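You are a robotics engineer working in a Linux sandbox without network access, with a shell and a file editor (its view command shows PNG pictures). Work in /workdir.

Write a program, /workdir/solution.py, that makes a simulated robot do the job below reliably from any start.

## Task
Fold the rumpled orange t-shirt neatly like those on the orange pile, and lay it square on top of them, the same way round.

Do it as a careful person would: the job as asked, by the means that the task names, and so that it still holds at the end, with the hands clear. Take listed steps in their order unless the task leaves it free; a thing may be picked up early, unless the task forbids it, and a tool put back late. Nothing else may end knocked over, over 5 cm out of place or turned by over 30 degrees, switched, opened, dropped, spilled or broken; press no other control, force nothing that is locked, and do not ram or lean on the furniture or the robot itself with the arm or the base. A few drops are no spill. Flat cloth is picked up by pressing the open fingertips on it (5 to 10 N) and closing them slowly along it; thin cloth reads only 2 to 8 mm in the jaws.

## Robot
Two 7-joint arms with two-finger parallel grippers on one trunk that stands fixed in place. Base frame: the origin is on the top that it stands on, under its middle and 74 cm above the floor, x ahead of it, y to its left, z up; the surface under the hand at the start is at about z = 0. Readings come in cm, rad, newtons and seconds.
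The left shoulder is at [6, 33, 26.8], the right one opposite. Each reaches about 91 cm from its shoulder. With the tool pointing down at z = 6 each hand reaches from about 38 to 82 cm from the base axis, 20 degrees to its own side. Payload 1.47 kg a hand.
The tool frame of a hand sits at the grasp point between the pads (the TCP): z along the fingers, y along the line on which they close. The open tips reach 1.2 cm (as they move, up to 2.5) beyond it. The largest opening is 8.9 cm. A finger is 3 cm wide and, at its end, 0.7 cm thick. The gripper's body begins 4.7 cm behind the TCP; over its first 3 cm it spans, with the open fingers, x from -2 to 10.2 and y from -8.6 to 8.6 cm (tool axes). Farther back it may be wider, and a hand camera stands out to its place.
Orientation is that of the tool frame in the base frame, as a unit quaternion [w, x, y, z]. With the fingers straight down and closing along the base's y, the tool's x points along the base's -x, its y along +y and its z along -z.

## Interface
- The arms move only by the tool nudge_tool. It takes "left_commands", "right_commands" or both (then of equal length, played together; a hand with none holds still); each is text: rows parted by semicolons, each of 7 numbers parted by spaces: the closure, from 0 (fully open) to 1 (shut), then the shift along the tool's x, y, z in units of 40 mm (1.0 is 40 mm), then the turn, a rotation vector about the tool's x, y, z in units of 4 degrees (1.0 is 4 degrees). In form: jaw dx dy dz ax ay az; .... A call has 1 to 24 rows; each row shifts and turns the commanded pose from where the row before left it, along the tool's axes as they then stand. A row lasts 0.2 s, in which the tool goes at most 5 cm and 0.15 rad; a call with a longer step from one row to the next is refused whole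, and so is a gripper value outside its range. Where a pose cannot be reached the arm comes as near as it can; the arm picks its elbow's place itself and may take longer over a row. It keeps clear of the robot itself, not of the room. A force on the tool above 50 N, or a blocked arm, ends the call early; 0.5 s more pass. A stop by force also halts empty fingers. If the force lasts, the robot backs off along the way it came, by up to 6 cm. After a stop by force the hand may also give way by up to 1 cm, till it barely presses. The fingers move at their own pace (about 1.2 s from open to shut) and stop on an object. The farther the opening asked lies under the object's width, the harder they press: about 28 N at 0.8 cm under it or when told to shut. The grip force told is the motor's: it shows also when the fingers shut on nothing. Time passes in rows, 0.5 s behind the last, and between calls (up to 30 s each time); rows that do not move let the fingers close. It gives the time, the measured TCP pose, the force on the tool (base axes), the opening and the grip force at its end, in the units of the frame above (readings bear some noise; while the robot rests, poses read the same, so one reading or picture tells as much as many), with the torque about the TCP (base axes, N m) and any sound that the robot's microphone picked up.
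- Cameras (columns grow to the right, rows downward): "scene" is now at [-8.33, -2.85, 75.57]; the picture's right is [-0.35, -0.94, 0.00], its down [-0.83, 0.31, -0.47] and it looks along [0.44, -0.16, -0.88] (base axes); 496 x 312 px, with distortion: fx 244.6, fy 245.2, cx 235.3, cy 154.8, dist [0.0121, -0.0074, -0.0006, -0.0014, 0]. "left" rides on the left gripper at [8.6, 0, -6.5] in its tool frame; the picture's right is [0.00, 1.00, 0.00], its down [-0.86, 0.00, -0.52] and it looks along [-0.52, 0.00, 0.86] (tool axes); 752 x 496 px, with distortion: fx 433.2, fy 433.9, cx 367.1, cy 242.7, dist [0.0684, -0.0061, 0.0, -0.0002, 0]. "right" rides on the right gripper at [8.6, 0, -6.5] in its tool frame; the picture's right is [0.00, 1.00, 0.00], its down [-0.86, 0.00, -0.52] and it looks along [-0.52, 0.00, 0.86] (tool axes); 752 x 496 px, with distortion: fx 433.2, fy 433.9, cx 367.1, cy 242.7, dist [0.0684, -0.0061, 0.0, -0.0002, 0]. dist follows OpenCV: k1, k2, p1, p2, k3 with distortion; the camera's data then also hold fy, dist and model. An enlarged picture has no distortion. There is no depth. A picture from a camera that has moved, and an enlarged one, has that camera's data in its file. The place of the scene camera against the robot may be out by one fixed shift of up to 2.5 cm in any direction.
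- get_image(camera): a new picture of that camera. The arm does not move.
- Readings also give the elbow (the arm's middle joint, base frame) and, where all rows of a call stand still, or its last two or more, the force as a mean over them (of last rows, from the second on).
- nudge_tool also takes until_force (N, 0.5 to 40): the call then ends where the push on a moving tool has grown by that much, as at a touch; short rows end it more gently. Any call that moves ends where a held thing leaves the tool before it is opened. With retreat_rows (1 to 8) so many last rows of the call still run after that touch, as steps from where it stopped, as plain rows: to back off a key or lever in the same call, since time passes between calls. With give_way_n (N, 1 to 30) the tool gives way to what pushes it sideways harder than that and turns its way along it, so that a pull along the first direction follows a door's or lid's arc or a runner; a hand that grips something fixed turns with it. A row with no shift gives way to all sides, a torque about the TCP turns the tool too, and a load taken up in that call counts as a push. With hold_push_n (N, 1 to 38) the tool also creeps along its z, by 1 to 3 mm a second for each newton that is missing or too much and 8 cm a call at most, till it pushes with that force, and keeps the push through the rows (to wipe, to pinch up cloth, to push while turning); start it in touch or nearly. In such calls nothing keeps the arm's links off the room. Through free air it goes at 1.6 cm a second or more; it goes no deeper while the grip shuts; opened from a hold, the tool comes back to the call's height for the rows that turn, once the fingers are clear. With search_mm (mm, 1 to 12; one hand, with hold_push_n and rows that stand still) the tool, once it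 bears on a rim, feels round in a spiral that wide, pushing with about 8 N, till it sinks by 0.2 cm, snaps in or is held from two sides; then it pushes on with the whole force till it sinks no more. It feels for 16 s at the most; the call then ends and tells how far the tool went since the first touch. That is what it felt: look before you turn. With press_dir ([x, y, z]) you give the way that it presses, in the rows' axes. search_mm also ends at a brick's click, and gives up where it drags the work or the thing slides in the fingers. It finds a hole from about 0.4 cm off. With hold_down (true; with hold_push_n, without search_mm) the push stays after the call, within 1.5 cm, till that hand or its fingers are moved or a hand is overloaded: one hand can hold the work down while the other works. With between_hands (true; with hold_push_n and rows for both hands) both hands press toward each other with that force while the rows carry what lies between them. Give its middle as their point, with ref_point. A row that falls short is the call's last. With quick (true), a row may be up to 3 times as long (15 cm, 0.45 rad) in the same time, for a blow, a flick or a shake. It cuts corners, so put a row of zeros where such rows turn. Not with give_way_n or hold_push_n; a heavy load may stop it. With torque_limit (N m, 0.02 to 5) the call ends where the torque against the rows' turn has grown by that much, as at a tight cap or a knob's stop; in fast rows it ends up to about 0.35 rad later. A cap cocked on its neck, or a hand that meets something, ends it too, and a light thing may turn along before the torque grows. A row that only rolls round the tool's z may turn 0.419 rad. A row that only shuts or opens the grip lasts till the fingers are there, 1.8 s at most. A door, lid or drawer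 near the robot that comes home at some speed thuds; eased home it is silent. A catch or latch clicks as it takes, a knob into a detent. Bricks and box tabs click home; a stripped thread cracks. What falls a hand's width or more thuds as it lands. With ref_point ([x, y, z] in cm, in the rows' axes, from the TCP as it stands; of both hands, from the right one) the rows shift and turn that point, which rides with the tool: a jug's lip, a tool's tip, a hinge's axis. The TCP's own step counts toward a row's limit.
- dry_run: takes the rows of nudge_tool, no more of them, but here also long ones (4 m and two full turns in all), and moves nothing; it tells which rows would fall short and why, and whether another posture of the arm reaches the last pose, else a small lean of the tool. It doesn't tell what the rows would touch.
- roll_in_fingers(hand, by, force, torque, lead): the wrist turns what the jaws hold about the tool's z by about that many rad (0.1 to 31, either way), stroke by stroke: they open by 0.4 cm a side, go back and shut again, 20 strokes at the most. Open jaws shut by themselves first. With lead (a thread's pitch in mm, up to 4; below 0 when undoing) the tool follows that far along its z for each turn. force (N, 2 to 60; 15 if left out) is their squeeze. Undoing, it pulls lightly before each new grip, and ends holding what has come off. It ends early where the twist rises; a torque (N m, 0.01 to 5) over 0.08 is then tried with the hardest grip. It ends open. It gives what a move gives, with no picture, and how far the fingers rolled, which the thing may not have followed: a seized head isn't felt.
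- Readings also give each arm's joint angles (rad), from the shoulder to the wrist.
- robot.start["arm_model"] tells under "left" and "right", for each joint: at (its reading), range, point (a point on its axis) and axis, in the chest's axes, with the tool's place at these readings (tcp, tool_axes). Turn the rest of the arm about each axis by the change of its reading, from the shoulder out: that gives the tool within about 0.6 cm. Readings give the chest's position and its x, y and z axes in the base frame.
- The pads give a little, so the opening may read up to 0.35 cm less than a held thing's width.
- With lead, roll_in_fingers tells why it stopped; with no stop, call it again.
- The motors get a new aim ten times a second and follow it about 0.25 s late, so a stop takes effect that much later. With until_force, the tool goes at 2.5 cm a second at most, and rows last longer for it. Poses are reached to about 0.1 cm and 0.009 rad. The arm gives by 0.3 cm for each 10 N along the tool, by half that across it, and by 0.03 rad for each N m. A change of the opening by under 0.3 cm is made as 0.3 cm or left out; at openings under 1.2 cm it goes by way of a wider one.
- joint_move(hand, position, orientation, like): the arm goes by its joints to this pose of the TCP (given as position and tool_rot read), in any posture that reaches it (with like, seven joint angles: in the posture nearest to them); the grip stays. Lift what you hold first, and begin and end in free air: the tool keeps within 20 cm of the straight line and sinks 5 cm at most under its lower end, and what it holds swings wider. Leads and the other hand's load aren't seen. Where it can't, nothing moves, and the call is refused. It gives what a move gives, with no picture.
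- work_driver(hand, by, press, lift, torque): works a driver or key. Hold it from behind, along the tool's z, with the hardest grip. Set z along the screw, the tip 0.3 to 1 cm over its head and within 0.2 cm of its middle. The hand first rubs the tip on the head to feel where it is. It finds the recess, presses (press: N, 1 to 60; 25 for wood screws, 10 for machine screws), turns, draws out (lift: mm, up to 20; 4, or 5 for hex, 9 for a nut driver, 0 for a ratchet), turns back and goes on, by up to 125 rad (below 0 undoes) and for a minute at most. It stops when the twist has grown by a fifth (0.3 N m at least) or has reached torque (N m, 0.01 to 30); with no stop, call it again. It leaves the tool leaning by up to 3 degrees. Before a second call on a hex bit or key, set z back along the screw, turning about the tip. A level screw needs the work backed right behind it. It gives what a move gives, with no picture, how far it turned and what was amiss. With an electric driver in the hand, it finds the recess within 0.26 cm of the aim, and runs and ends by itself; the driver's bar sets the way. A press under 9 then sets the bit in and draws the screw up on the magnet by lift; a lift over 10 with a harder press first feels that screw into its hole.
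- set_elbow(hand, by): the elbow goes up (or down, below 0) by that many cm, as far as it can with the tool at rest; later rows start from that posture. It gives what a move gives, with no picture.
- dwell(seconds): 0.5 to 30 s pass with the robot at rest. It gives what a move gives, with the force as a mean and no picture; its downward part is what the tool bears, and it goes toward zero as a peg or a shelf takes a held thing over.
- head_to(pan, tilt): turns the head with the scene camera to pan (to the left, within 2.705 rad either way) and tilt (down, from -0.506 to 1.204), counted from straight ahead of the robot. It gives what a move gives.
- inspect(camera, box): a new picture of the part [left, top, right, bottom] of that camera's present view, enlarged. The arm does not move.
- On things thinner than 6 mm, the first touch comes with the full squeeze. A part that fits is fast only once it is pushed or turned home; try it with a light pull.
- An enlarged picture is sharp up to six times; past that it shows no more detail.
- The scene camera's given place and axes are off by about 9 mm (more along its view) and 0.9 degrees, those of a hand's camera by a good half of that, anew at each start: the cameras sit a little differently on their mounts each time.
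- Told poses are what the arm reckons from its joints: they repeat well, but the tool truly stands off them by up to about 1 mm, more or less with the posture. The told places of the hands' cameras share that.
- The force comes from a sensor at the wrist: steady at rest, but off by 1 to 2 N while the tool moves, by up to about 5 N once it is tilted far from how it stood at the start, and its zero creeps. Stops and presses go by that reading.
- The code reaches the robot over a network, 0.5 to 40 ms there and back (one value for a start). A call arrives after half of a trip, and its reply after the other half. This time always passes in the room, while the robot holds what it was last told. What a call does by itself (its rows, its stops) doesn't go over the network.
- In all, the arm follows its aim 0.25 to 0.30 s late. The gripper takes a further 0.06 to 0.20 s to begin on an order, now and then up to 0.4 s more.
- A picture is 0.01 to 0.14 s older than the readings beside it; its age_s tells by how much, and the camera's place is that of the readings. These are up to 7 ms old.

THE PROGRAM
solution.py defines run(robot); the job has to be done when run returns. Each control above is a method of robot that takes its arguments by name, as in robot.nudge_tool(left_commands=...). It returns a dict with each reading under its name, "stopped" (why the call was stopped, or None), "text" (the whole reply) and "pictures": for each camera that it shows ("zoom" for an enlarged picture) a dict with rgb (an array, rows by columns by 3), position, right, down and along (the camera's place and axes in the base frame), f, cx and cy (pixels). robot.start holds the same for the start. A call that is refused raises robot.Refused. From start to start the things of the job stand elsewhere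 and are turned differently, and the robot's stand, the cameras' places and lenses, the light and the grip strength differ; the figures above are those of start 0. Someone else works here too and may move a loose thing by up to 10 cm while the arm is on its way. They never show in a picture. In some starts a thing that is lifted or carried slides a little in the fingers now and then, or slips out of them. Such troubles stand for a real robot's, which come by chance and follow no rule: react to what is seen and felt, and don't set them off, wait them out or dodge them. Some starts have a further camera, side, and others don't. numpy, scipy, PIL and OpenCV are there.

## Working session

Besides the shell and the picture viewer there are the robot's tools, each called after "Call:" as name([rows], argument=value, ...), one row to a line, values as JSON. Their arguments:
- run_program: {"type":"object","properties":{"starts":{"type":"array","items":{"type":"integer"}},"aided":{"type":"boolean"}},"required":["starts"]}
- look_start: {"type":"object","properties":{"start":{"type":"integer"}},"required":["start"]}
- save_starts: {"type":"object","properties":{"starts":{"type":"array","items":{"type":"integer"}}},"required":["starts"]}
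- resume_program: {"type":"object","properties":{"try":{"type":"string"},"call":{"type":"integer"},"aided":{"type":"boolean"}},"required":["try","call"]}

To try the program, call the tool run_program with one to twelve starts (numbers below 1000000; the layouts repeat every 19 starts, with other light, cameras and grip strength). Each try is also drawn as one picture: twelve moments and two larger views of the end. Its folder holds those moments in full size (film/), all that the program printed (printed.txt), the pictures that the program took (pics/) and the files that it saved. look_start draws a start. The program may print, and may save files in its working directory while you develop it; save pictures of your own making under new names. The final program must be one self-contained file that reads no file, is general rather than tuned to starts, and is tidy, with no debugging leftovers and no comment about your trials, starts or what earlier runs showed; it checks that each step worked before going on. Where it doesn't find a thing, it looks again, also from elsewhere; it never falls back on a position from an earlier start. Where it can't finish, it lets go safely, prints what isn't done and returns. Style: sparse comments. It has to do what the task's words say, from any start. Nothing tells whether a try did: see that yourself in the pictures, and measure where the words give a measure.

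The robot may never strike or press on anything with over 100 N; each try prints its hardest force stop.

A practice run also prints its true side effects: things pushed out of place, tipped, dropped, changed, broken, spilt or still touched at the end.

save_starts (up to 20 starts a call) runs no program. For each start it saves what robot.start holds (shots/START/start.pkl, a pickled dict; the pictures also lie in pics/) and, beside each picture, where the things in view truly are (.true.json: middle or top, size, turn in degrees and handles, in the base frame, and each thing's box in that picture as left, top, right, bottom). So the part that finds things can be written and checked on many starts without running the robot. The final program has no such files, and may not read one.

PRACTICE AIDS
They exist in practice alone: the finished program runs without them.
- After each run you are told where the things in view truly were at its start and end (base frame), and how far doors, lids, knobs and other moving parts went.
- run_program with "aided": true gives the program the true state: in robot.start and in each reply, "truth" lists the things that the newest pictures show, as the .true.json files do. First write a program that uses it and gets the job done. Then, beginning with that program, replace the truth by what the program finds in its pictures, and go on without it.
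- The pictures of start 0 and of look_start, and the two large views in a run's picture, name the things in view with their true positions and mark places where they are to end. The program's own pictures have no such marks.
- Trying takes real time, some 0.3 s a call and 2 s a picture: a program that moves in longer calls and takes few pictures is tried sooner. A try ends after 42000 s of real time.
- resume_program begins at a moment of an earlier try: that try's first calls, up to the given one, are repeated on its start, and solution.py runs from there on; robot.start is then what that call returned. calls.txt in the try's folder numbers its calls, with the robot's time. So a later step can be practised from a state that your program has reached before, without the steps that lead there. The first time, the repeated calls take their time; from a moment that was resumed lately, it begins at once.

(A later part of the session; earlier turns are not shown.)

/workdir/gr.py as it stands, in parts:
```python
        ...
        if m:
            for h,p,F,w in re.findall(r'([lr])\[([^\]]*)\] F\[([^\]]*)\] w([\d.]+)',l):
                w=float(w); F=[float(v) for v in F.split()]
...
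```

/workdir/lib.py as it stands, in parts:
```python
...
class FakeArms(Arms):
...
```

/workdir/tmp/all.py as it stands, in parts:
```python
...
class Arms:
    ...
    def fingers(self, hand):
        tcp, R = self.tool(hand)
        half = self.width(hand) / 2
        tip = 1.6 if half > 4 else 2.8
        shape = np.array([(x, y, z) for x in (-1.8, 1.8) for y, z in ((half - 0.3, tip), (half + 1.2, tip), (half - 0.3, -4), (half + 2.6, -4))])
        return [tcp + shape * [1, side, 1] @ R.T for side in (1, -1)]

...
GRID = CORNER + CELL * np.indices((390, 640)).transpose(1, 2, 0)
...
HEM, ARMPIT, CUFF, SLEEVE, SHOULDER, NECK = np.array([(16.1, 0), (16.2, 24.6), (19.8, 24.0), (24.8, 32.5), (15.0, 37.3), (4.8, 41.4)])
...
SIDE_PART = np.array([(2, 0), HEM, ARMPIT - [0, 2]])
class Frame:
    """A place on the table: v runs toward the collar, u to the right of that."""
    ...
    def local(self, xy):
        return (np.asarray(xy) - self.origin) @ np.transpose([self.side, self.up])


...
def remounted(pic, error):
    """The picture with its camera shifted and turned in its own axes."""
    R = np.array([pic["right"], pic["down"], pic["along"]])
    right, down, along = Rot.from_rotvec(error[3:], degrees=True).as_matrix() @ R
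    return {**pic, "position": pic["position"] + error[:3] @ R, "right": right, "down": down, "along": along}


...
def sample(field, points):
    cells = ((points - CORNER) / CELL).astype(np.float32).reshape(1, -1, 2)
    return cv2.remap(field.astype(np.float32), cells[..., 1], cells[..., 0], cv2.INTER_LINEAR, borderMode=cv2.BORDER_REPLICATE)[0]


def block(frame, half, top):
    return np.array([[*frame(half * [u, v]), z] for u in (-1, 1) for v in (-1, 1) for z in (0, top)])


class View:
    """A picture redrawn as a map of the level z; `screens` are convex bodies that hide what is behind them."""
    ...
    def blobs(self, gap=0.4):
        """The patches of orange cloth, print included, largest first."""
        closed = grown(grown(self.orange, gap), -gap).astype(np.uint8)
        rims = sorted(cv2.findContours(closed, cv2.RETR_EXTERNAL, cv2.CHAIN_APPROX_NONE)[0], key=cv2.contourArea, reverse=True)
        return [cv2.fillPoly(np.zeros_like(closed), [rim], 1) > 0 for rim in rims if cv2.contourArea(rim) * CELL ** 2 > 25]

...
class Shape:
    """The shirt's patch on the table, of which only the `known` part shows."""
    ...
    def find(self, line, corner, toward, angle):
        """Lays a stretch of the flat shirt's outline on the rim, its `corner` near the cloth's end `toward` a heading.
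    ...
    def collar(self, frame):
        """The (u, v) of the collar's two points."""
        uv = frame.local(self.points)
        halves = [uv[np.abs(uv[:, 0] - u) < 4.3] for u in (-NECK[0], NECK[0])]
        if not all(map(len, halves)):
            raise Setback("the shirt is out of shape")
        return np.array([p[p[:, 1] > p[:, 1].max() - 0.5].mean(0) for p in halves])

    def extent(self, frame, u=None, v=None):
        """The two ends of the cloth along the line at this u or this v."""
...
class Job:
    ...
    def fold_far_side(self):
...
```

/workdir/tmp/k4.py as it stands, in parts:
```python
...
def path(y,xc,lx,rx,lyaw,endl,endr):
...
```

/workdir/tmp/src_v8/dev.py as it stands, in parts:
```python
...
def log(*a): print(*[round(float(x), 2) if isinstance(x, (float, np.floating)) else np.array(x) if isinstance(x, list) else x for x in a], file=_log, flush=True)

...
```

View /workdir/tmp/m.png

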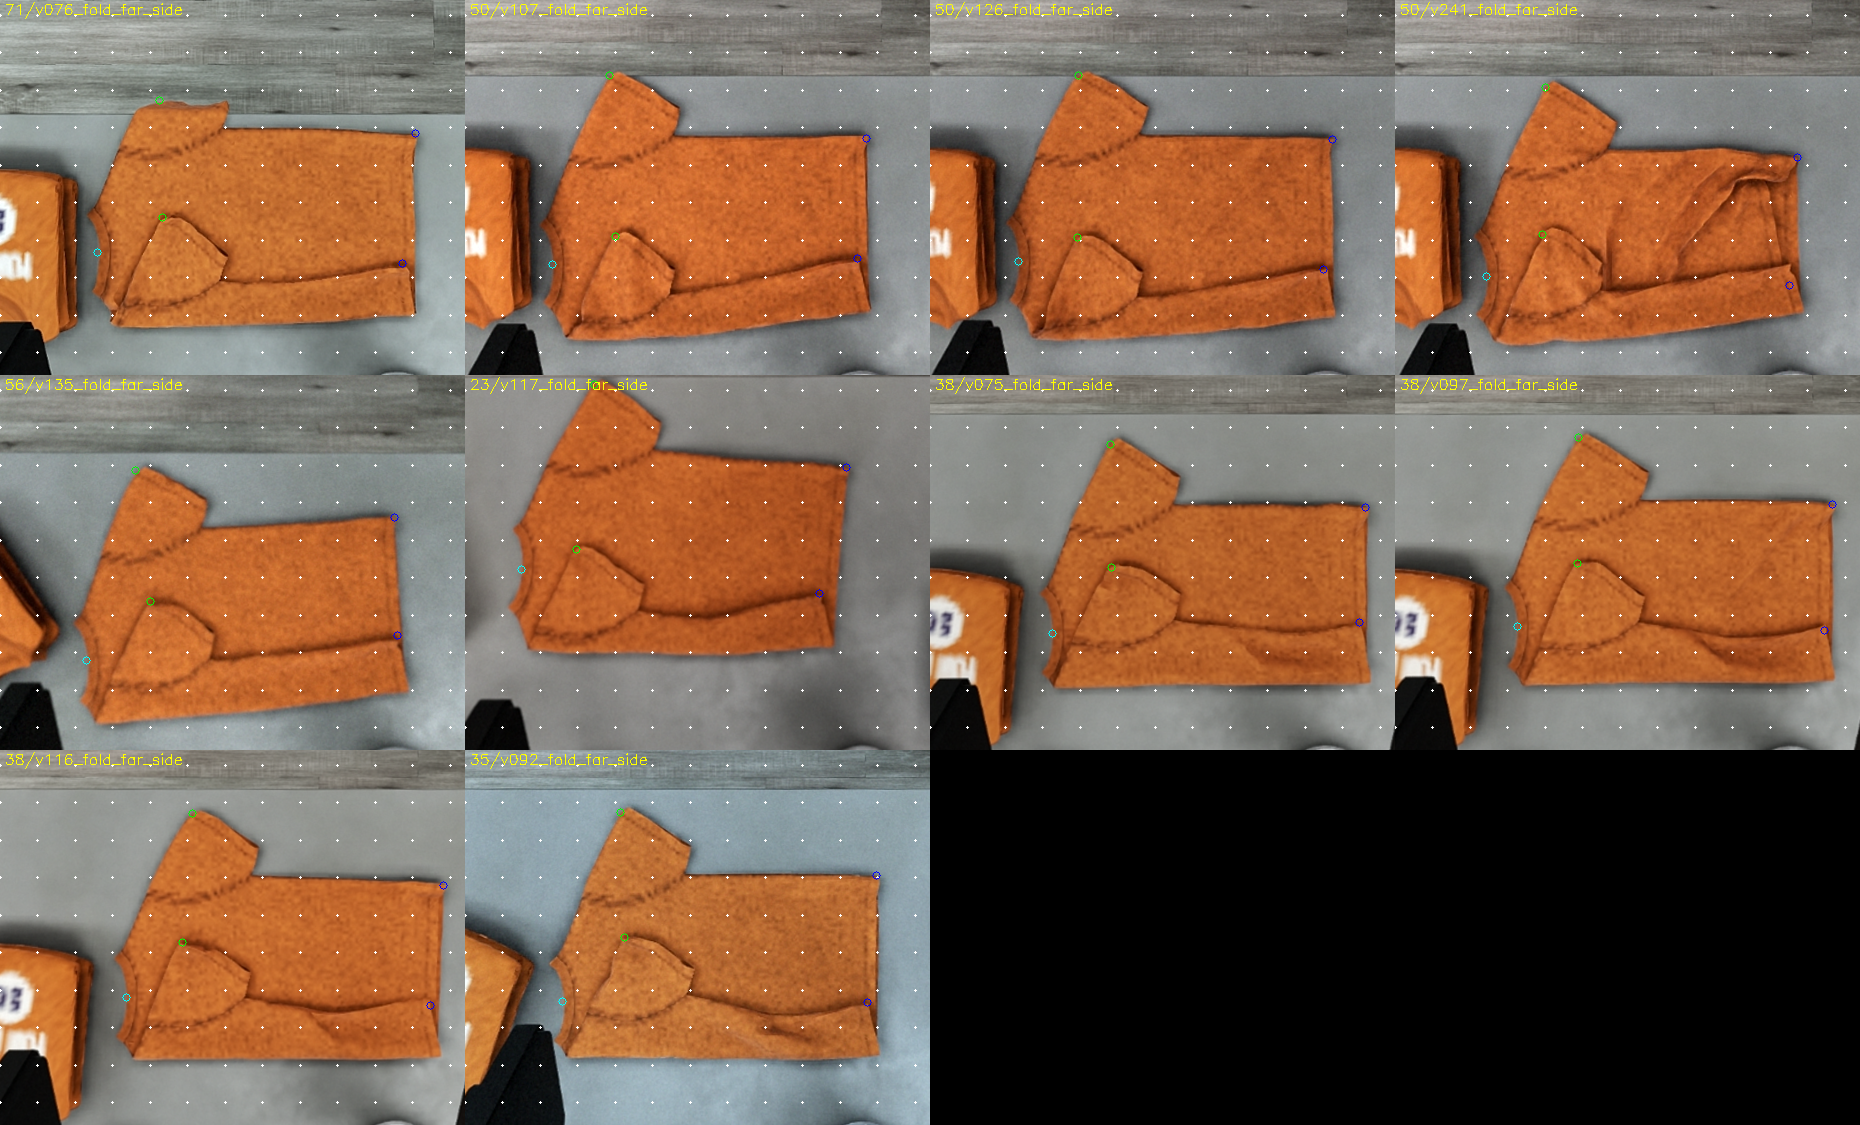

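```bash
cd /workdir && grep -h "^TRUTH" runs/020_start{71,56,23,38,35}/log.txt | cut -c1-900; cat lib.py | head -20; cat tmp/f1.py
```

```text
TRUTH [{'name': 'orange t-shirt', 'centre': [29.2, 19.1, 7.6], 'corners': [[39.8, 26.6, 7.5], [20.2, 30.0, 6.9], [17.1, 10.9, 7.7], [38.3, 9.4, 7.3]], 'top_z': 10.0, 'own_corners': [[22.1, 15.0, 7.8], [22.1, 24.0, 6.7], [23.7, 16.8, 7.9], [24.5, 24.3, 7.8]], 'lies_open': 0.3, 'neck': [17.5, 19.7, 6.4]}
TRUTH [{'name': 'orange t-shirt', 'centre': [32.9, 25.0, 7.6], 'corners': [[45.6, 23.9, 8.5], [36.7, 36.8, 8.1], [18.5, 26.7, 7.0], [29.2, 11.5, 6.9]], 'top_z': 9.6, 'own_corners': [[29.6, 16.7, 7.3], [26.2, 23.1, 7.6], [29.3, 17.9, 8.3], [26.5, 26.3, 7.8]], 'lies_open': 0.28, 'neck': [23.7, 18.4, 6.4]}
TRUTH [{'name': 'orange t-shirt', 'centre': [35.2, 31.9, 7.6], 'corners': [[46.4, 26.2, 7.7], [42.1, 43.4, 7.0], [22.6, 38.3, 7.2], [28.4, 19.0, 6.2]], 'top_z': 9.9, 'own_corners': [[28.7, 27.0, 7.0], [28.5, 32.9, 8.0], [30.3, 27.9, 8.7], [28.9, 33.8, 8.3]], 'lies_open': 0.29, 'neck': [25.2, 27.0, 6.4]}
TRUTH [{'name': 'orange t-shirt', 'centre': [26.4, 17.2, 7.7], 'corners': [[37.2, 24.4, 7.6], [17.3, 28.6, 7.5], [15.6, 8.1, 7.0], [35.7, 8.2, 8.2]], 'top_z': 9.8, 'own_corners': [[18.6, 13.5, 7.1], [19.0, 22.9, 7.0], [18.6, 15.3, 7.3], [21.5, 20.9, 7.3]], 'lies_open': 0.28, 'neck': [15.5, 18.0, 6.4]}
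TRUTH [{'name': 'orange t-shirt', 'centre': [28.8, 22.2, 7.6], 'corners': [[40.9, 26.8, 8.1], [22.5, 35.1, 7.2], [16.1, 16.3, 7.8], [35.0, 10.7, 8.3]], 'top_z': 9.6, 'own_corners': [[20.9, 22.5, 7.7], [21.9, 28.1, 7.6], [22.8, 19.1, 9.0], [23.2, 26.6, 7.6]], 'lies_open': 0.28, 'neck': [19.5, 27.7, 6.4]}
import pickle,glob,sys,numpy as np,cv2
np.set_printoptions(precision=2,suppress=True,linewidth=220)
src=''.join(open(f'/workdir/src/{n}.py').read() for n in ('a_motion','b_vision','c_skills'))
exec(compile(src,'sol','exec'))
class FakeArms(Arms):
    def __init__(s,state): s.state=state
def loadv(f,z=0.5,pile=True,mount=False):
    d=pickle.load(open(f,'rb')); a=FakeArms(d['state']); scr=a.fingers(d.get('hand','right')); j=d.get('job')
    if pile and j and j.get('pile') is not None: scr.append(block(Frame(*j['pile']),j['size']/2+1.3,j['top']+0.3))
    pic=remounted(d['pic'],j['mount'][d['hand']]) if mount else d['pic']
    return d,View(pic,z,scr)
import sys,glob,pickle,numpy as np
sys.path.insert(0,'/workdir'); import lib
from lib import *
np.set_printoptions(precision=1,suppress=True,linewidth=250)
def load(f,z=0.5):
    d=pickle.load(open(f,'rb')); j=d['job']; pic=remounted(d['pic'],j['mount'][d['hand']])
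    v=View(pic,z,[block(Frame(*j['pile']),j['size']/2+1.3,j['top']+0.3)])
    table=(np.abs(GRID[...,1])<55)&(GRID[...,0]>0)&(GRID[...,0]<j['edge']+1)
    sh=Shape(max([b&table for b in v.blobs()],key=area),v.seen&(GRID[...,0]<j['edge']-0.3))
    t=next((t for t in d.get('truth') or [] if t['name']=='orange t-shirt'),None)
    return sh,j,t,v
def collar(sh,frame):
    uv=frame.local(sh.points); out=[]
    for sg in (-1,1):
        p=uv[(sg*uv[:,0]>0.5)&(sg*uv[:,0]<9)]; out.append(p[p[:,1]>p[:,1].max()-0.5].mean(0))
    return np.array(out)
if __name__=='__main__':
  for d in sorted(glob.glob('/workdir/runs/01[3579]_*')):
    fs=sorted(glob.glob(d+'/v*.pkl'))
    for a,b in zip(fs,fs[1:]):
        if 'fold_far_side' in a and 'fold_hem' in b:
            sh,j,t,_=load(a); frame,miss=sh.find(SIDE_PART,HEM,-60,90); half=j['size'][0]/2
            near=np.array([sh.extent(frame,v=v)[0] for v in (5,20,32,35.5)]); c=collar(sh,frame); tn=frame.local(t['neck'][:2])
            width=2*half+np.clip(-0.6*(near[2]+half),-0.8,0.8)
            s2,_,t2,_=load(b,0.9); f2,size,fill=rectangle(s2.cloth); f2=Frame(f2.origin,f2.angle+180*(f2.up[1]<0)); f2=Frame(f2([0,-size[1]/2]),f2.angle)
            ext=np.array([s2.extent(f2,v=v) for v in (5,20,32,36.5)]); c2=collar(s2,f2); tn2=f2.local(t2['neck'][:2])
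            print(d.split('/')[-1].replace('_start',' ').ljust(7),'E%.0f a%.0f'%(j['edge'],frame.angle),'near',near,'collar u %.1f (true %.1f) dv %.1f'%(c[:,0].mean(),tn[0],c[1,1]-c[0,1]),'| plan %.1f got'%width,np.diff(ext)[:,0],'n,f %.1f %.1f'%(c2[:,0].mean()-ext[3,0],ext[3,1]-c2[:,0].mean()),'off %.1f (true %.1f)'%(c2[:,0].mean(),tn2[0]),'rect %.1f'%size[0])
```

```bash
cd /workdir && cat > tmp/f2.py <<'E'
import sys,glob,pickle,numpy as np,re
sys.path.insert(0,'/workdir'); import lib
from lib import *
np.set_printoptions(precision=1,suppress=True,linewidth=250)
def load(f,z=0.5):
    d=pickle.load(open(f,'rb')); j=d['job']; pic=remounted(d['pic'],j['mount'][d['hand']])
    v=View(pic,z,lib.FakeArms(d['state']).fingers(d['hand'])+[block(Frame(*j['pile']),j['size']/2+1.3,j['top']+0.3)])
    table=(np.abs(GRID[...,1])<55)&(GRID[...,0]>0)&(GRID[...,0]<j['edge']+1)
    sh=Shape(max([b&table for b in v.blobs()],key=area),v.seen&(GRID[...,0]<j['edge']-0.3))
    t=next((t for t in d.get('truth') or [] if t['name']=='orange t-shirt'),None)
    return sh,j,t,v
COLLAR=np.array([(13,38.1),NECK,(2.6,39.8),(0,39.3),(-2.6,39.8),NECK*[-1,1]])
rows=[]
if __name__=='__main__':
  for f in sorted(glob.glob('/workdir/runs/01[579]_*/v*fold_far_side.pkl')+glob.glob('/workdir/runs/02*/v*fold_far_side.pkl')):
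    sh,j,t,v=load(f)
    if not t: continue
    frame,miss=sh.find(SIDE_PART,HEM,-60,90)
    if miss>0.2: continue
    n=int(f.split('/v')[-1][:3]); L=[l for l in open(f.rsplit('/',1)[0]+'/log.txt') if l.startswith('   #') and int(l.split()[0][1:])<n and 'nudge' in l]
    held=[l for l in L if float(re.findall(r' w([\d.]+)',l)[0])<1.5]
    P=lambda l,h:np.array(re.search(h+r'\[([^]]*)\]',l).group(1).split(),float)
    near=np.array([sh.extent(frame,v=v)[0] for v in (3,33)]); tn=frame.local(t['neck'][:2]); c=sh.collar(frame)
    cf,cm=sh.find(COLLAR,NECK,75,frame.angle); cu=frame.local(cf([0,39.3]))
    rows.append((round(j['edge']/2.5)*2.5,f.split('/')[-2].replace('_start',' ').ljust(7),'a%3.0f'%frame.angle,'x0 %.1f xs %.1f'%(frame([0,3])[0],frame([tn[0],33])[0]),'L',P(held[-2],'l'),P(held[-1],'l')[0],'R',P(held[-2],'r')[0],P(held[-1],'r')[0],'hem %.1f sh %.1f'%(-near[0],tn[0]-near[1]),'| true',tn,'old %.1f fit'%(c[:,0].mean()-tn[0]),cu-tn,'%.2f'%cm))
  for r in sorted(rows,key=lambda r:r[0]): print(*r)
E
cd tmp && python3 f2.py
```

```text
47.5 015 33  a 88 x0 27.9 xs 27.6 L [12.1 -2.5 18.5] 30.9 R 19.8 25.1 hem 9.4 sh 10.9 | true [-1.5 41.9] old 0.2 fit [-0.8 -0.1] 0.26
47.5 019 52  a 88 x0 27.1 xs 27.0 L [12.2 -2.7 18.6] 34.2 R 19.8 25.0 hem 8.7 sh 8.9 | true [-1.4 41.7] old 0.0 fit [-0.6 -0.4] 0.17
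47.5 019 52  a 88 x0 27.9 xs 27.8 L [12.2 -2.9 18.6] 34.2 R 19.9 25.0 hem 8.7 sh 9.3 | true [-1.3 41.6] old 0.1 fit [-0.3 -0.3] 0.21
47.5 019 52  a 91 x0 27.7 xs 26.6 L [12.2 -2.8 18.7] 34.3 R 19.7 25.1 hem 9.0 sh 8.5 | true [-0.7 41.7] old 0.5 fit [ 5.1 -0.2] 0.35
47.5 020 71  a 88 x0 28.4 xs 28.0 L [12.3 -2.9 18.6] 33.8 R 19.9 27.0 hem 8.6 sh 9.7 | true [-1.3 41.9] old 0.7 fit [-0.4 -0.4] 0.26
52.5 015 18  a 95 x0 26.2 xs 23.3 L [12.1 -1.8 18.7] 30.9 R 20.0 25.2 hem 7.5 sh 7.5 | true [-0.3 42. ] old 0.1 fit [ 9.7 -1. ] 0.47
52.5 019 31  a 89 x0 27.1 xs 27.3 L [12.2 -1.7 18.6] 31.1 R 20.0 25.1 hem 8.9 sh 10.9 | true [-0.3 41.7] old 0.3 fit [-0.3 -0.1] 0.20
52.5 019 37  a 92 x0 27.7 xs 25.3 L [12.2 -1.5 18.6] 30.9 R 19.9 25.2 hem 9.0 sh 8.8 | true [-1.2 41.8] old 0.4 fit [-0.6 -0.3] 0.19
52.5 019 37  a 92 x0 26.2 xs 23.8 L [12.1 -1.9 18.7] 30.9 R 19.7 25.2 hem 8.2 sh 8.1 | true [-1.3 41.7] old 0.5 fit [-0.3 -0.3] 0.20
52.5 020 50  a 91 x0 27.9 xs 26.9 L [12.3 -1.6 18.6] 31.4 R 20.0 27.0 hem 8.0 sh 10.4 | true [-0.6 42.2] old 1.2 fit [ 2.6 -0.2] 0.34
52.5 020 50  a 90 x0 27.8 xs 27.1 L [12.3 -1.5 18.6] 31.6 R 20.0 27.0 hem 8.7 sh 10.3 | true [-0.8 41.8] old 0.8 fit [ 0.9 -0. ] 0.28
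52.5 020 50  a 89 x0 25.7 xs 25.1 L [12.1 -1.5 18.8] 31.6 R 20.0 27.0 hem 6.2 sh 8.7 | true [-1.2 41.4] old 2.0 fit [-0.4 -0.1] 0.22
52.5 020 56  a 94 x0 27.0 xs 24.5 L [12.3 -1.7 18.5] 31.8 R 20.0 27.3 hem 7.7 sh 8.4 | true [-0.4 42.3] old 0.2 fit [-1.2 -0.3] 0.16
57.5 015 19  a 91 x0 29.4 xs 28.2 L [12.2 -5.6 13.1] 35.4 R 20.0 25.6 hem 9.9 sh 8.2 | true [-0.6 41.9] old -0.1 fit [-0.9 -0.3] 0.20
57.5 015 3   a 87 x0 30.7 xs 31.5 L [12.2 -5.3 12.6] 35.8 R 19.9 26.0 hem 9.9 sh 10.2 | true [-0.7 42.2] old 0.3 fit [-0.3 -0.4] 0.20
57.5 017 20  a 87 x0 28.1 xs 29.9 L [12.3  3.8 12.7] 35.8 R 19.7 25.9 hem 8.4 sh 9.2 | true [-0. 42.] old 1.3 fit [-0.2 -0.3] 0.19
57.5 019 28  a 88 x0 29.7 xs 30.1 L [12.2  3.6 12.8] 36.0 R 19.5 26.2 hem 9.5 sh 9.5 | true [-0.8 41.6] old 0.7 fit [-0.5 -0.1] 0.15
57.5 019 28  a 85 x0 29.1 xs 31.8 L [12.4  3.5 12.6] 36.0 R 19.7 26.2 hem 9.4 sh 10.7 | true [ 0.1 41.7] old -0.0 fit [-0.5 -0.1] 0.22
57.5 020 35  a 90 x0 29.3 xs 28.5 L [12.4 -2.5 12.6] 36.6 R 19.8 28.2 hem 8.4 sh 7.5 | true [-0.9 42.1] old 1.9 fit [-0.4 -0.5] 0.21
57.5 020 38  a 90 x0 28.7 xs 27.5 L [12.3 -5.4 12.7] 36.3 R 19.7 27.9 hem 8.1 sh 7.1 | true [-1.3 42. ] old 0.2 fit [-0.3 -0.2] 0.19
57.5 020 38  a 90 x0 29.2 xs 28.4 L [12.3 -5.5 12.6] 36.3 R 19.9 27.7 hem 8.2 sh 7.7 | true [-1. 42.] old 0.1 fit [-0.9 -0.1] 0.18
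57.5 020 38  a 88 x0 28.5 xs 28.7 L [12.1 -5.7 12.8] 36.3 R 19.8 27.8 hem 7.7 sh 8.0 | true [-0.8 41.7] old 0.1 fit [-0.2 -0.2] 0.15
62.5 015 36  a 90 x0 34.4 xs 33.9 L [12.5 -7.9  5.2] 40.4 R 21.4 30.5 hem 9.2 sh 8.3 | true [-0.7 42.1] old 0.2 fit [-0.3 -0.4] 0.20
62.5 015 5   a 87 x0 34.2 xs 34.7 L [12.4  3.8  4.8] 41.1 R 21.3 31.4 hem 9.2 sh 8.8 | true [-1.  42.1] old -0.1 fit [-0.3 -0.4] 0.14
62.5 017 25  a 87 x0 33.3 xs 33.4 L [12.3  3.7  4.9] 41.0 R 21.3 31.2 hem 8.5 sh 7.8 | true [-1.3 41.8] old 0.0 fit [-0.6 -0.4] 0.21
62.5 017 27  a 87 x0 34.5 xs 35.4 L [12.4  3.8  4.8] 41.0 R 21.1 31.2 hem 9.1 sh 9.1 | true [-0.8 41.8] old 0.1 fit [-0.4 -0.4] 0.23
62.5 017 29  a 89 x0 33.5 xs 34.3 L [12.3  3.9  5. ] 41.0 R 21.1 31.3 hem 8.3 sh 8.6 | true [ 0.2 41.9] old 0.0 fit [-0.5 -0.3] 0.21
62.5 017 30  a 88 x0 34.2 xs 34.3 L [12.2  3.7  5.5] 40.7 R 21.0 31.0 hem 9.8 sh 8.8 | true [-0.7 42.1] old -0.3 fit [-0.6 -0.6] 0.18
62.5 017 32  a 90 x0 35.0 xs 34.3 L [12.4  2.2  4.8] 40.8 R 21.5 31.0 hem 9.6 sh 9.2 | true [-0.5 42.5] old -0.0 fit [-0.6 -0.4] 0.21
62.5 019 26  a 88 x0 34.6 xs 34.7 L [12.4 -4.4  5.5] 40.3 R 21.1 30.6 hem 10.0 sh 9.4 | true [-1.1 42.1] old -0.1 fit [-1.  -0.3] 0.22
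62.5 019 26  a 89 x0 32.1 xs 32.4 L [12.2 -4.2  5.4] 40.4 R 21.1 30.7 hem 7.9 sh 7.7 | true [-0.3 41.7] old -0.2 fit [-0.7 -0.4] 0.21
62.5 019 34  a 86 x0 33.7 xs 34.8 L [12.4  3.9  5.4] 40.5 R 21.0 30.7 hem 9.3 sh 9.4 | true [-0.9 41.9] old 0.4 fit [-0.4 -0.4] 0.15
62.5 020 23  a 86 x0 34.1 xs 35.4 L [12.4  3.9  4.9] 39.6 R 21.3 32.9 hem 8.6 sh 10.5 | true [-1.  42.3] old 0.1 fit [-0.2 -0.3] 0.21
```

```bash
cd /workdir/tmp && cat > f3.py <<'E'
from f2 import *
e=[]
for f in sorted(glob.glob('/workdir/runs/01[579]_*/v*fold_far_side.pkl')+glob.glob('/workdir/runs/02*/v*fold_far_side.pkl')):
    sh,j,t,v=load(f)
    if not t: continue
    frame,miss=sh.find(SIDE_PART,HEM,-60,90)
    if miss>0.2: continue
    tn=frame.local(t['neck'][:2]); c=sh.collar(frame); room=block(Frame(*j['pile']),j['size']/2+0.7,0)[:,1].min()
    sure=sample(sh.known,frame(c+[0,0.5]))
    print(f.split('/')[-2].replace('_start',' ').ljust(7),'far %.1f near %.1f'%(c[1,0]-tn[0],c[0,0]-tn[0]),c[:,1],sure,'room %.1f hem y %.1f collar y %.1f'%(room,frame.origin[1],frame(c[1])[1]))
E
python3 f3.py
```

```text
015 18  far 5.1 near -4.9 [42.7 42.2] [1. 0.] room 9.6 hem y -33.1 collar y 9.4
015 19  far 4.8 near -5.1 [42.5 42.3] [1. 0.] room 5.5 hem y -37.6 collar y 4.7
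015 3   far 5.2 near -4.7 [42.6 43.3] [1. 1.] room 5.8 hem y -38.3 collar y 4.7
015 33  far 5.0 near -4.7 [42.3 42.5] [0. 0.] room 8.5 hem y -35.0 collar y 7.4
015 36  far 5.1 near -4.7 [42.4 43.2] [0.7 1. ] room 3.4 hem y -39.9 collar y 3.3
015 5   far 5.0 near -5.2 [42.9 43.1] [1. 1.] room 21.8 hem y -28.9 collar y 14.0
017 20  far 5.1 near -2.6 [41.9 43. ] [1. 1.] room 16.3 hem y -29.3 collar y 13.4
017 25  far 5.0 near -5.0 [42.5 43. ] [1. 1.] room 22.9 hem y -28.8 collar y 13.9
017 27  far 5.1 near -4.9 [42.3 42.9] [1. 1.] room 25.9 hem y -28.8 collar y 13.8
017 29  far 5.2 near -5.1 [43.1 43.1] [1. 1.] room 17.5 hem y -28.6 collar y 14.3
017 30  far 4.8 near -5.4 [42.8 43.1] [1. 1.] room 16.7 hem y -28.4 collar y 14.5
017 32  far 4.8 near -4.9 [43.3 43. ] [1.  0.7] room 13.7 hem y -30.1 collar y 13.0
019 26  far 5.1 near -5.3 [42.8 43.2] [1. 0.] room 6.8 hem y -36.3 collar y 6.8
019 26  far 4.8 near -5.3 [42.4 42.8] [1. 1.] room 6.8 hem y -36.0 collar y 6.8
019 28  far 5.0 near -3.6 [42.  42.9] [1. 1.] room 15.5 hem y -29.2 collar y 13.5
019 28  far 5.1 near -5.1 [42.8 43.1] [1. 1.] room 15.5 hem y -30.7 collar y 11.7
019 31  far 5.0 near -4.5 [42.2 42.8] [0.9 0. ] room 9.6 hem y -34.0 collar y 8.8
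019 34  far 5.0 near -4.2 [42.2 43. ] [1. 1.] room 23.5 hem y -29.3 collar y 13.4
019 37  far 5.5 near -4.8 [42.4 42.8] [0.  0.6] room 9.5 hem y -32.8 collar y 10.1
019 37  far 5.7 near -4.6 [41.9 42.5] [0.8 0.9] room 9.5 hem y -33.3 collar y 9.3
019 52  far 5.0 near -4.9 [41.9 42.8] [0.8 0. ] room 8.3 hem y -35.2 collar y 7.3
019 52  far 5.1 near -4.9 [41.9 42.5] [0. 0.] room 8.3 hem y -34.9 collar y 7.3
019 52  far 5.0 near -4.0 [41.6 41.6] [0. 0.] room 8.3 hem y -34.3 collar y 7.3
020 23  far 5.2 near -5.0 [43.2 43.4] [1. 1.] room 19.2 hem y -29.8 collar y 13.2
020 35  far 5.0 near -1.1 [41.  43.5] [0.  0.4] room 8.8 hem y -35.1 collar y 8.4
020 38  far 5.4 near -5.0 [43.  43.1] [1. 0.] room 5.6 hem y -38.3 collar y 4.8
020 38  far 5.1 near -5.0 [42.8 43.1] [1. 0.] room 5.6 hem y -38.3 collar y 4.8
020 38  far 5.2 near -5.0 [42.6 43.2] [1.  0.7] room 5.6 hem y -38.6 collar y 4.4
020 50  far 4.9 near -2.6 [42.3 42.3] [0. 0.] room 9.7 hem y -33.8 collar y 8.6
020 50  far 4.8 near -3.1 [42.2 42.2] [0.  0.2] room 9.7 hem y -33.6 collar y 8.6
020 50  far 5.0 near -1.1 [41.1 42.2] [1. 0.] room 9.7 hem y -33.6 collar y 8.6
020 56  far 5.4 near -5.0 [43.1 42.9] [1.  0.8] room 9.6 hem y -33.6 collar y 9.5
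020 71  far 4.9 near -3.4 [41.9 42.3] [0.1 0. ] room 8.3 hem y -34.9 collar y 7.2
```

```bash
cd /workdir && for s in 71 56 23 38 35; do grep -E "^(fold_far_side|fold_hem|stack|check_pile) ->" runs/020_start$s/log.txt | sed -E 's/ hem .* open/ open/' | tr '\n' '|'; echo; done; grep -A22 "^fold_hem ->" runs/020_start38/log.txt | cut -c1-230
```

```text
fold_far_side ->  t=168 open 0.51 top 3.1|fold_hem ->  t=185 open 0.26 top 3.8|stack ->  t=208 open 0.3 top 10.0|check_pile ->  t=211 open 0.3 top 10.0|
fold_far_side ->  t=270 open 0.47 top 2.8|fold_hem ->  t=288 open 0.25 top 4.3|stack ->  t=308 open 0.28 top 9.6|check_pile ->  t=314 open 0.28 top 9.6|
fold_far_side ->  t=240 open 0.52 top 2.5|fold_hem ->  t=255 open 0.27 top 3.6|stack ->  t=276 open 0.29 top 9.9|check_pile ->  t=279 open 0.29 top 9.9|
fold_far_side -> FAIL t=134 open 0.72 top 2.4|fold_far_side -> FAIL t=184 open 0.74 top 2.6|fold_far_side ->  t=235 open 0.49 top 2.6|fold_hem ->  t=250 open 0.26 top 3.2|stack ->  t=273 open 0.28 top 9.8|check_pile ->  t=276 open 0.28 top 9.8|
fold_far_side ->  t=180 open 0.49 top 2.7|fold_hem ->  t=197 open 0.26 top 3.9|stack ->  t=222 open 0.28 top 9.6|check_pile ->  t=229 open 0.28 top 9.6|
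fold_hem ->  t=250 hem [[36.6, 2.2, 0.5], [32.6, 2.2, 1.1]] sleeves [[38.1, -4.5, 1.4], [29.1, -4.9, 1.4]] neck [33.9, 3.0, 0.2] open 0.26 top 3.2
   #131 nudge9 t=252.8 r=3759 l[33.8 26.9 46.5] F[-0.2 -0.6  0.7] w8.87 q[ 1.2 -0.8 -0.7  1.9 -0.1  1.8 -1.2] r[ 40.2 -19.1  55.1] F[ 0.2  1.6 -0.6] w8.87 q[ 0.5 -0.4  0.   1.6 -0.2  1.6  0.5] 
   #132 joint1 t=254.4 r=3763 l[33.6 26.9 46.5] F[-0.4 -0.5  0.9] w8.87 q[ 0.5 -0.5 -0.4  1.8  0.2  1.9 -1.7] r[ 40.2 -19.2  55.2] F[ 0.1  1.5 -0.7] w8.87 q[ 0.5 -0.4  0.   1.6 -0.2  1.6  0.5] 
NOTE print [ 0.2 -0.2] 0.0 0.93
   #134 nudge8 t=256.9 r=3771 l[37.5 34.  44.3] F[-0.4 -0.5  0.2] w8.87 q[-0.  -0.6  0.   2.   0.   1.5 -0.2] r[ 40.  -14.9  55.2] F[ 0.1  1.5 -0.4] w8.87 q[ 0.5 -0.4  0.1  1.6 -0.2  1.6  0.6] 
NOTE folded [34.4 -6.6] 90.0 [18.4 22. ] 0.91 [17.7 18.2 18.7]
   #136 nudge11 t=260.3 r=3781 l[ 26.1 -18.2   6. ] F[0.2 0.  0.4] w5.43 q[-1.2 -0.9  2.2  1.6  0.4  1.2  1. ] r[ 41.7 -18.6   6. ] F[-0.7 -0.7 -1.3] w5.47 q[ 0.6  0.1 -0.3  2.4  0.6  0.8 -0.3] 
   #137 nudge4 t=261.6 r=3801 l[ 26.3 -18.2   3.5] F[0.1 0.2 0.4] w5.43 q[-1.2 -1.   2.2  1.5  0.4  1.2  1. ] r[ 41.7 -18.4   3.5] F[-0.7  0.3 -0.4] w5.47 q[ 0.6  0.2 -0.3  2.4  0.7  0.8 -0.3] 
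   #138 nudge2 t=262.6 r=3818 l[ 26.4 -18.2   3.4] F[0.4 0.  2.7] w5.47 q[-1.2 -1.   2.2  1.6  0.4  1.2  1. ] r[ 41.7 -18.5   3.4] F[-2.4 -1.1  3.2] w5.53 q[ 0.6  0.2 -0.3  2.4  0.7  0.7 -0.3] 
   #139 nudge5 t=264.6 r=3868 l[ 26.2 -15.6   2.9] F[ 0.7 -2.   7.1] w0.65 q[-1.1 -0.9  2.2  1.7  0.4  1.1  1. ] r[ 41.9 -15.6   2.9] F[-2.3 -2.2 13.4] w0.76 q[ 0.6  0.2 -0.3  2.4  0.7  0.7 -0.3] 
   #140 nudge15 t=268.1 r=3940 l[15.5 25.7 30.4] F[ 0.3 -0.7  0.4] w0.55 q[ 0.7 -0.9 -0.2  2.5  0.1  2.  -1.1] r[13.4 11.  30.2] F[-0.9  0.5 -0.7] w0.65 q[ 1.1 -0.2  0.1  2.1  0.4  1.1  2.8] 
   #141 nudge10 t=270.7 r=4002 l[36.9 23.8  9.2] F[-2.4 -0.2  5.2] w0.61 q[ 0.7  0.2 -0.6  2.3  0.3  1.3 -1.8] r[35.5  8.7  9.4] F[-2.9 -0.7  5. ] w0.68 q[ 0.8  0.5 -0.   1.9  0.6  1.1  2.1] 
   #142 nudge5 t=272.6 r=4037 l[39.3 23.5 17.2] F[-0.2 -0.4  0.5] w3.59 q[ 0.7  0.1 -0.6  2.1  0.3  1.5 -1.7] r[38.   8.3 17.2] F[-1.  -0.3 -0.3] w3.55 q[ 0.8  0.4 -0.1  1.7  0.5  1.3  2.1] 
stack ->  t=273 hem [[18.6, 13.5, 7.1], [19.0, 22.9, 7.0]] sleeves [[18.6, 15.3, 7.3], [21.5, 20.9, 7.3]] neck [15.5, 18.0, 6.4] open 0.28 top 9.8
   #143 nudge9 t=274.9 r=4041 l[33.6 26.9 46.5] F[ 0.  -0.7  0.4] w8.83 q[ 0.7 -0.6 -0.5  1.9  0.1  1.8 -1.6] r[ 40.2 -18.9  55.3] F[ 0.3  1.7 -0.8] w8.87 q[ 0.8 -0.4 -0.1  1.6 -0.3  1.6  0.6] 
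   #144 joint1 t=276.2 r=4043 l[33.6 26.9 46.5] F[-0.3 -0.7  0.3] w8.83 q[ 0.7 -0.6 -0.5  1.9  0.1  1.8 -1.6] r[ 40.  -19.   55.3] F[ 0.1  1.2 -1.1] w8.83 q[ 0.3 -0.5  0.1  1.6 -0.1  1.6  0.4] 
NOTE print [0.5 0.7] 1.5 0.91
NOTE on pile [1.2 0.5] (array([20.9, 22.3]), np.float64(0.8565539451462104))
check_pile ->  t=276 hem [[18.6, 13.5, 7.1], [19.0, 22.9, 7.0]] sleeves [[18.6, 15.3, 7.3], [21.5, 20.9, 7.3]] neck [15.5, 18.0, 6.4] open 0.28 top 9.8
   #146 nudge8 t=278.8 r=4050 l[37.5 34.  44.4] F[ 0.  -0.2  0.4] w8.83 q[ 0.2 -0.7 -0.1  2.  -0.1  1.5 -0.1] r[ 37.8 -38.   38.3] F[ 0.   1.1 -0.8] w8.83 q[ 0.2 -0.7 -0.3  2.2 -0.2  1.5  0. ] 
   #147 nudge8 t=281.0 r=4055 l[33.6 26.9 46.5] F[-0.2 -0.4  0.9] w8.83 q[ 0.7 -0.6 -0.5  1.8  0.2  1.8 -1.6] r[ 40.2 -18.9  55.3] F[ 0.2  1.7 -0.6] w8.83 q[ 0.3 -0.4  0.1  1.6 -0.1  1.6  0.4] 
TRUTH [{'name': 'orange t-shirt', 'centre': [26.4, 17.2, 7.7], 'corners': [[37.2, 24.4, 7.6], [17.3, 28.6, 7.5], [15.6, 8.1, 7.0], [35.7, 8.2, 8.2]], 'top_z': 9.8, 'own_corners': [[18.6, 13.5, 7.1], [19.0, 22.9, 7.0], [18.6, 15.3,
 {'name': 'folded orange t-shirt', 'centre': [25.2, 16.9, 5.2], 'size': [18.9, 22.9, 2.1], 'yaw': 84.0, 'tilt': 0, 'foot_top_z': [4.2, 6.2]}]
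```

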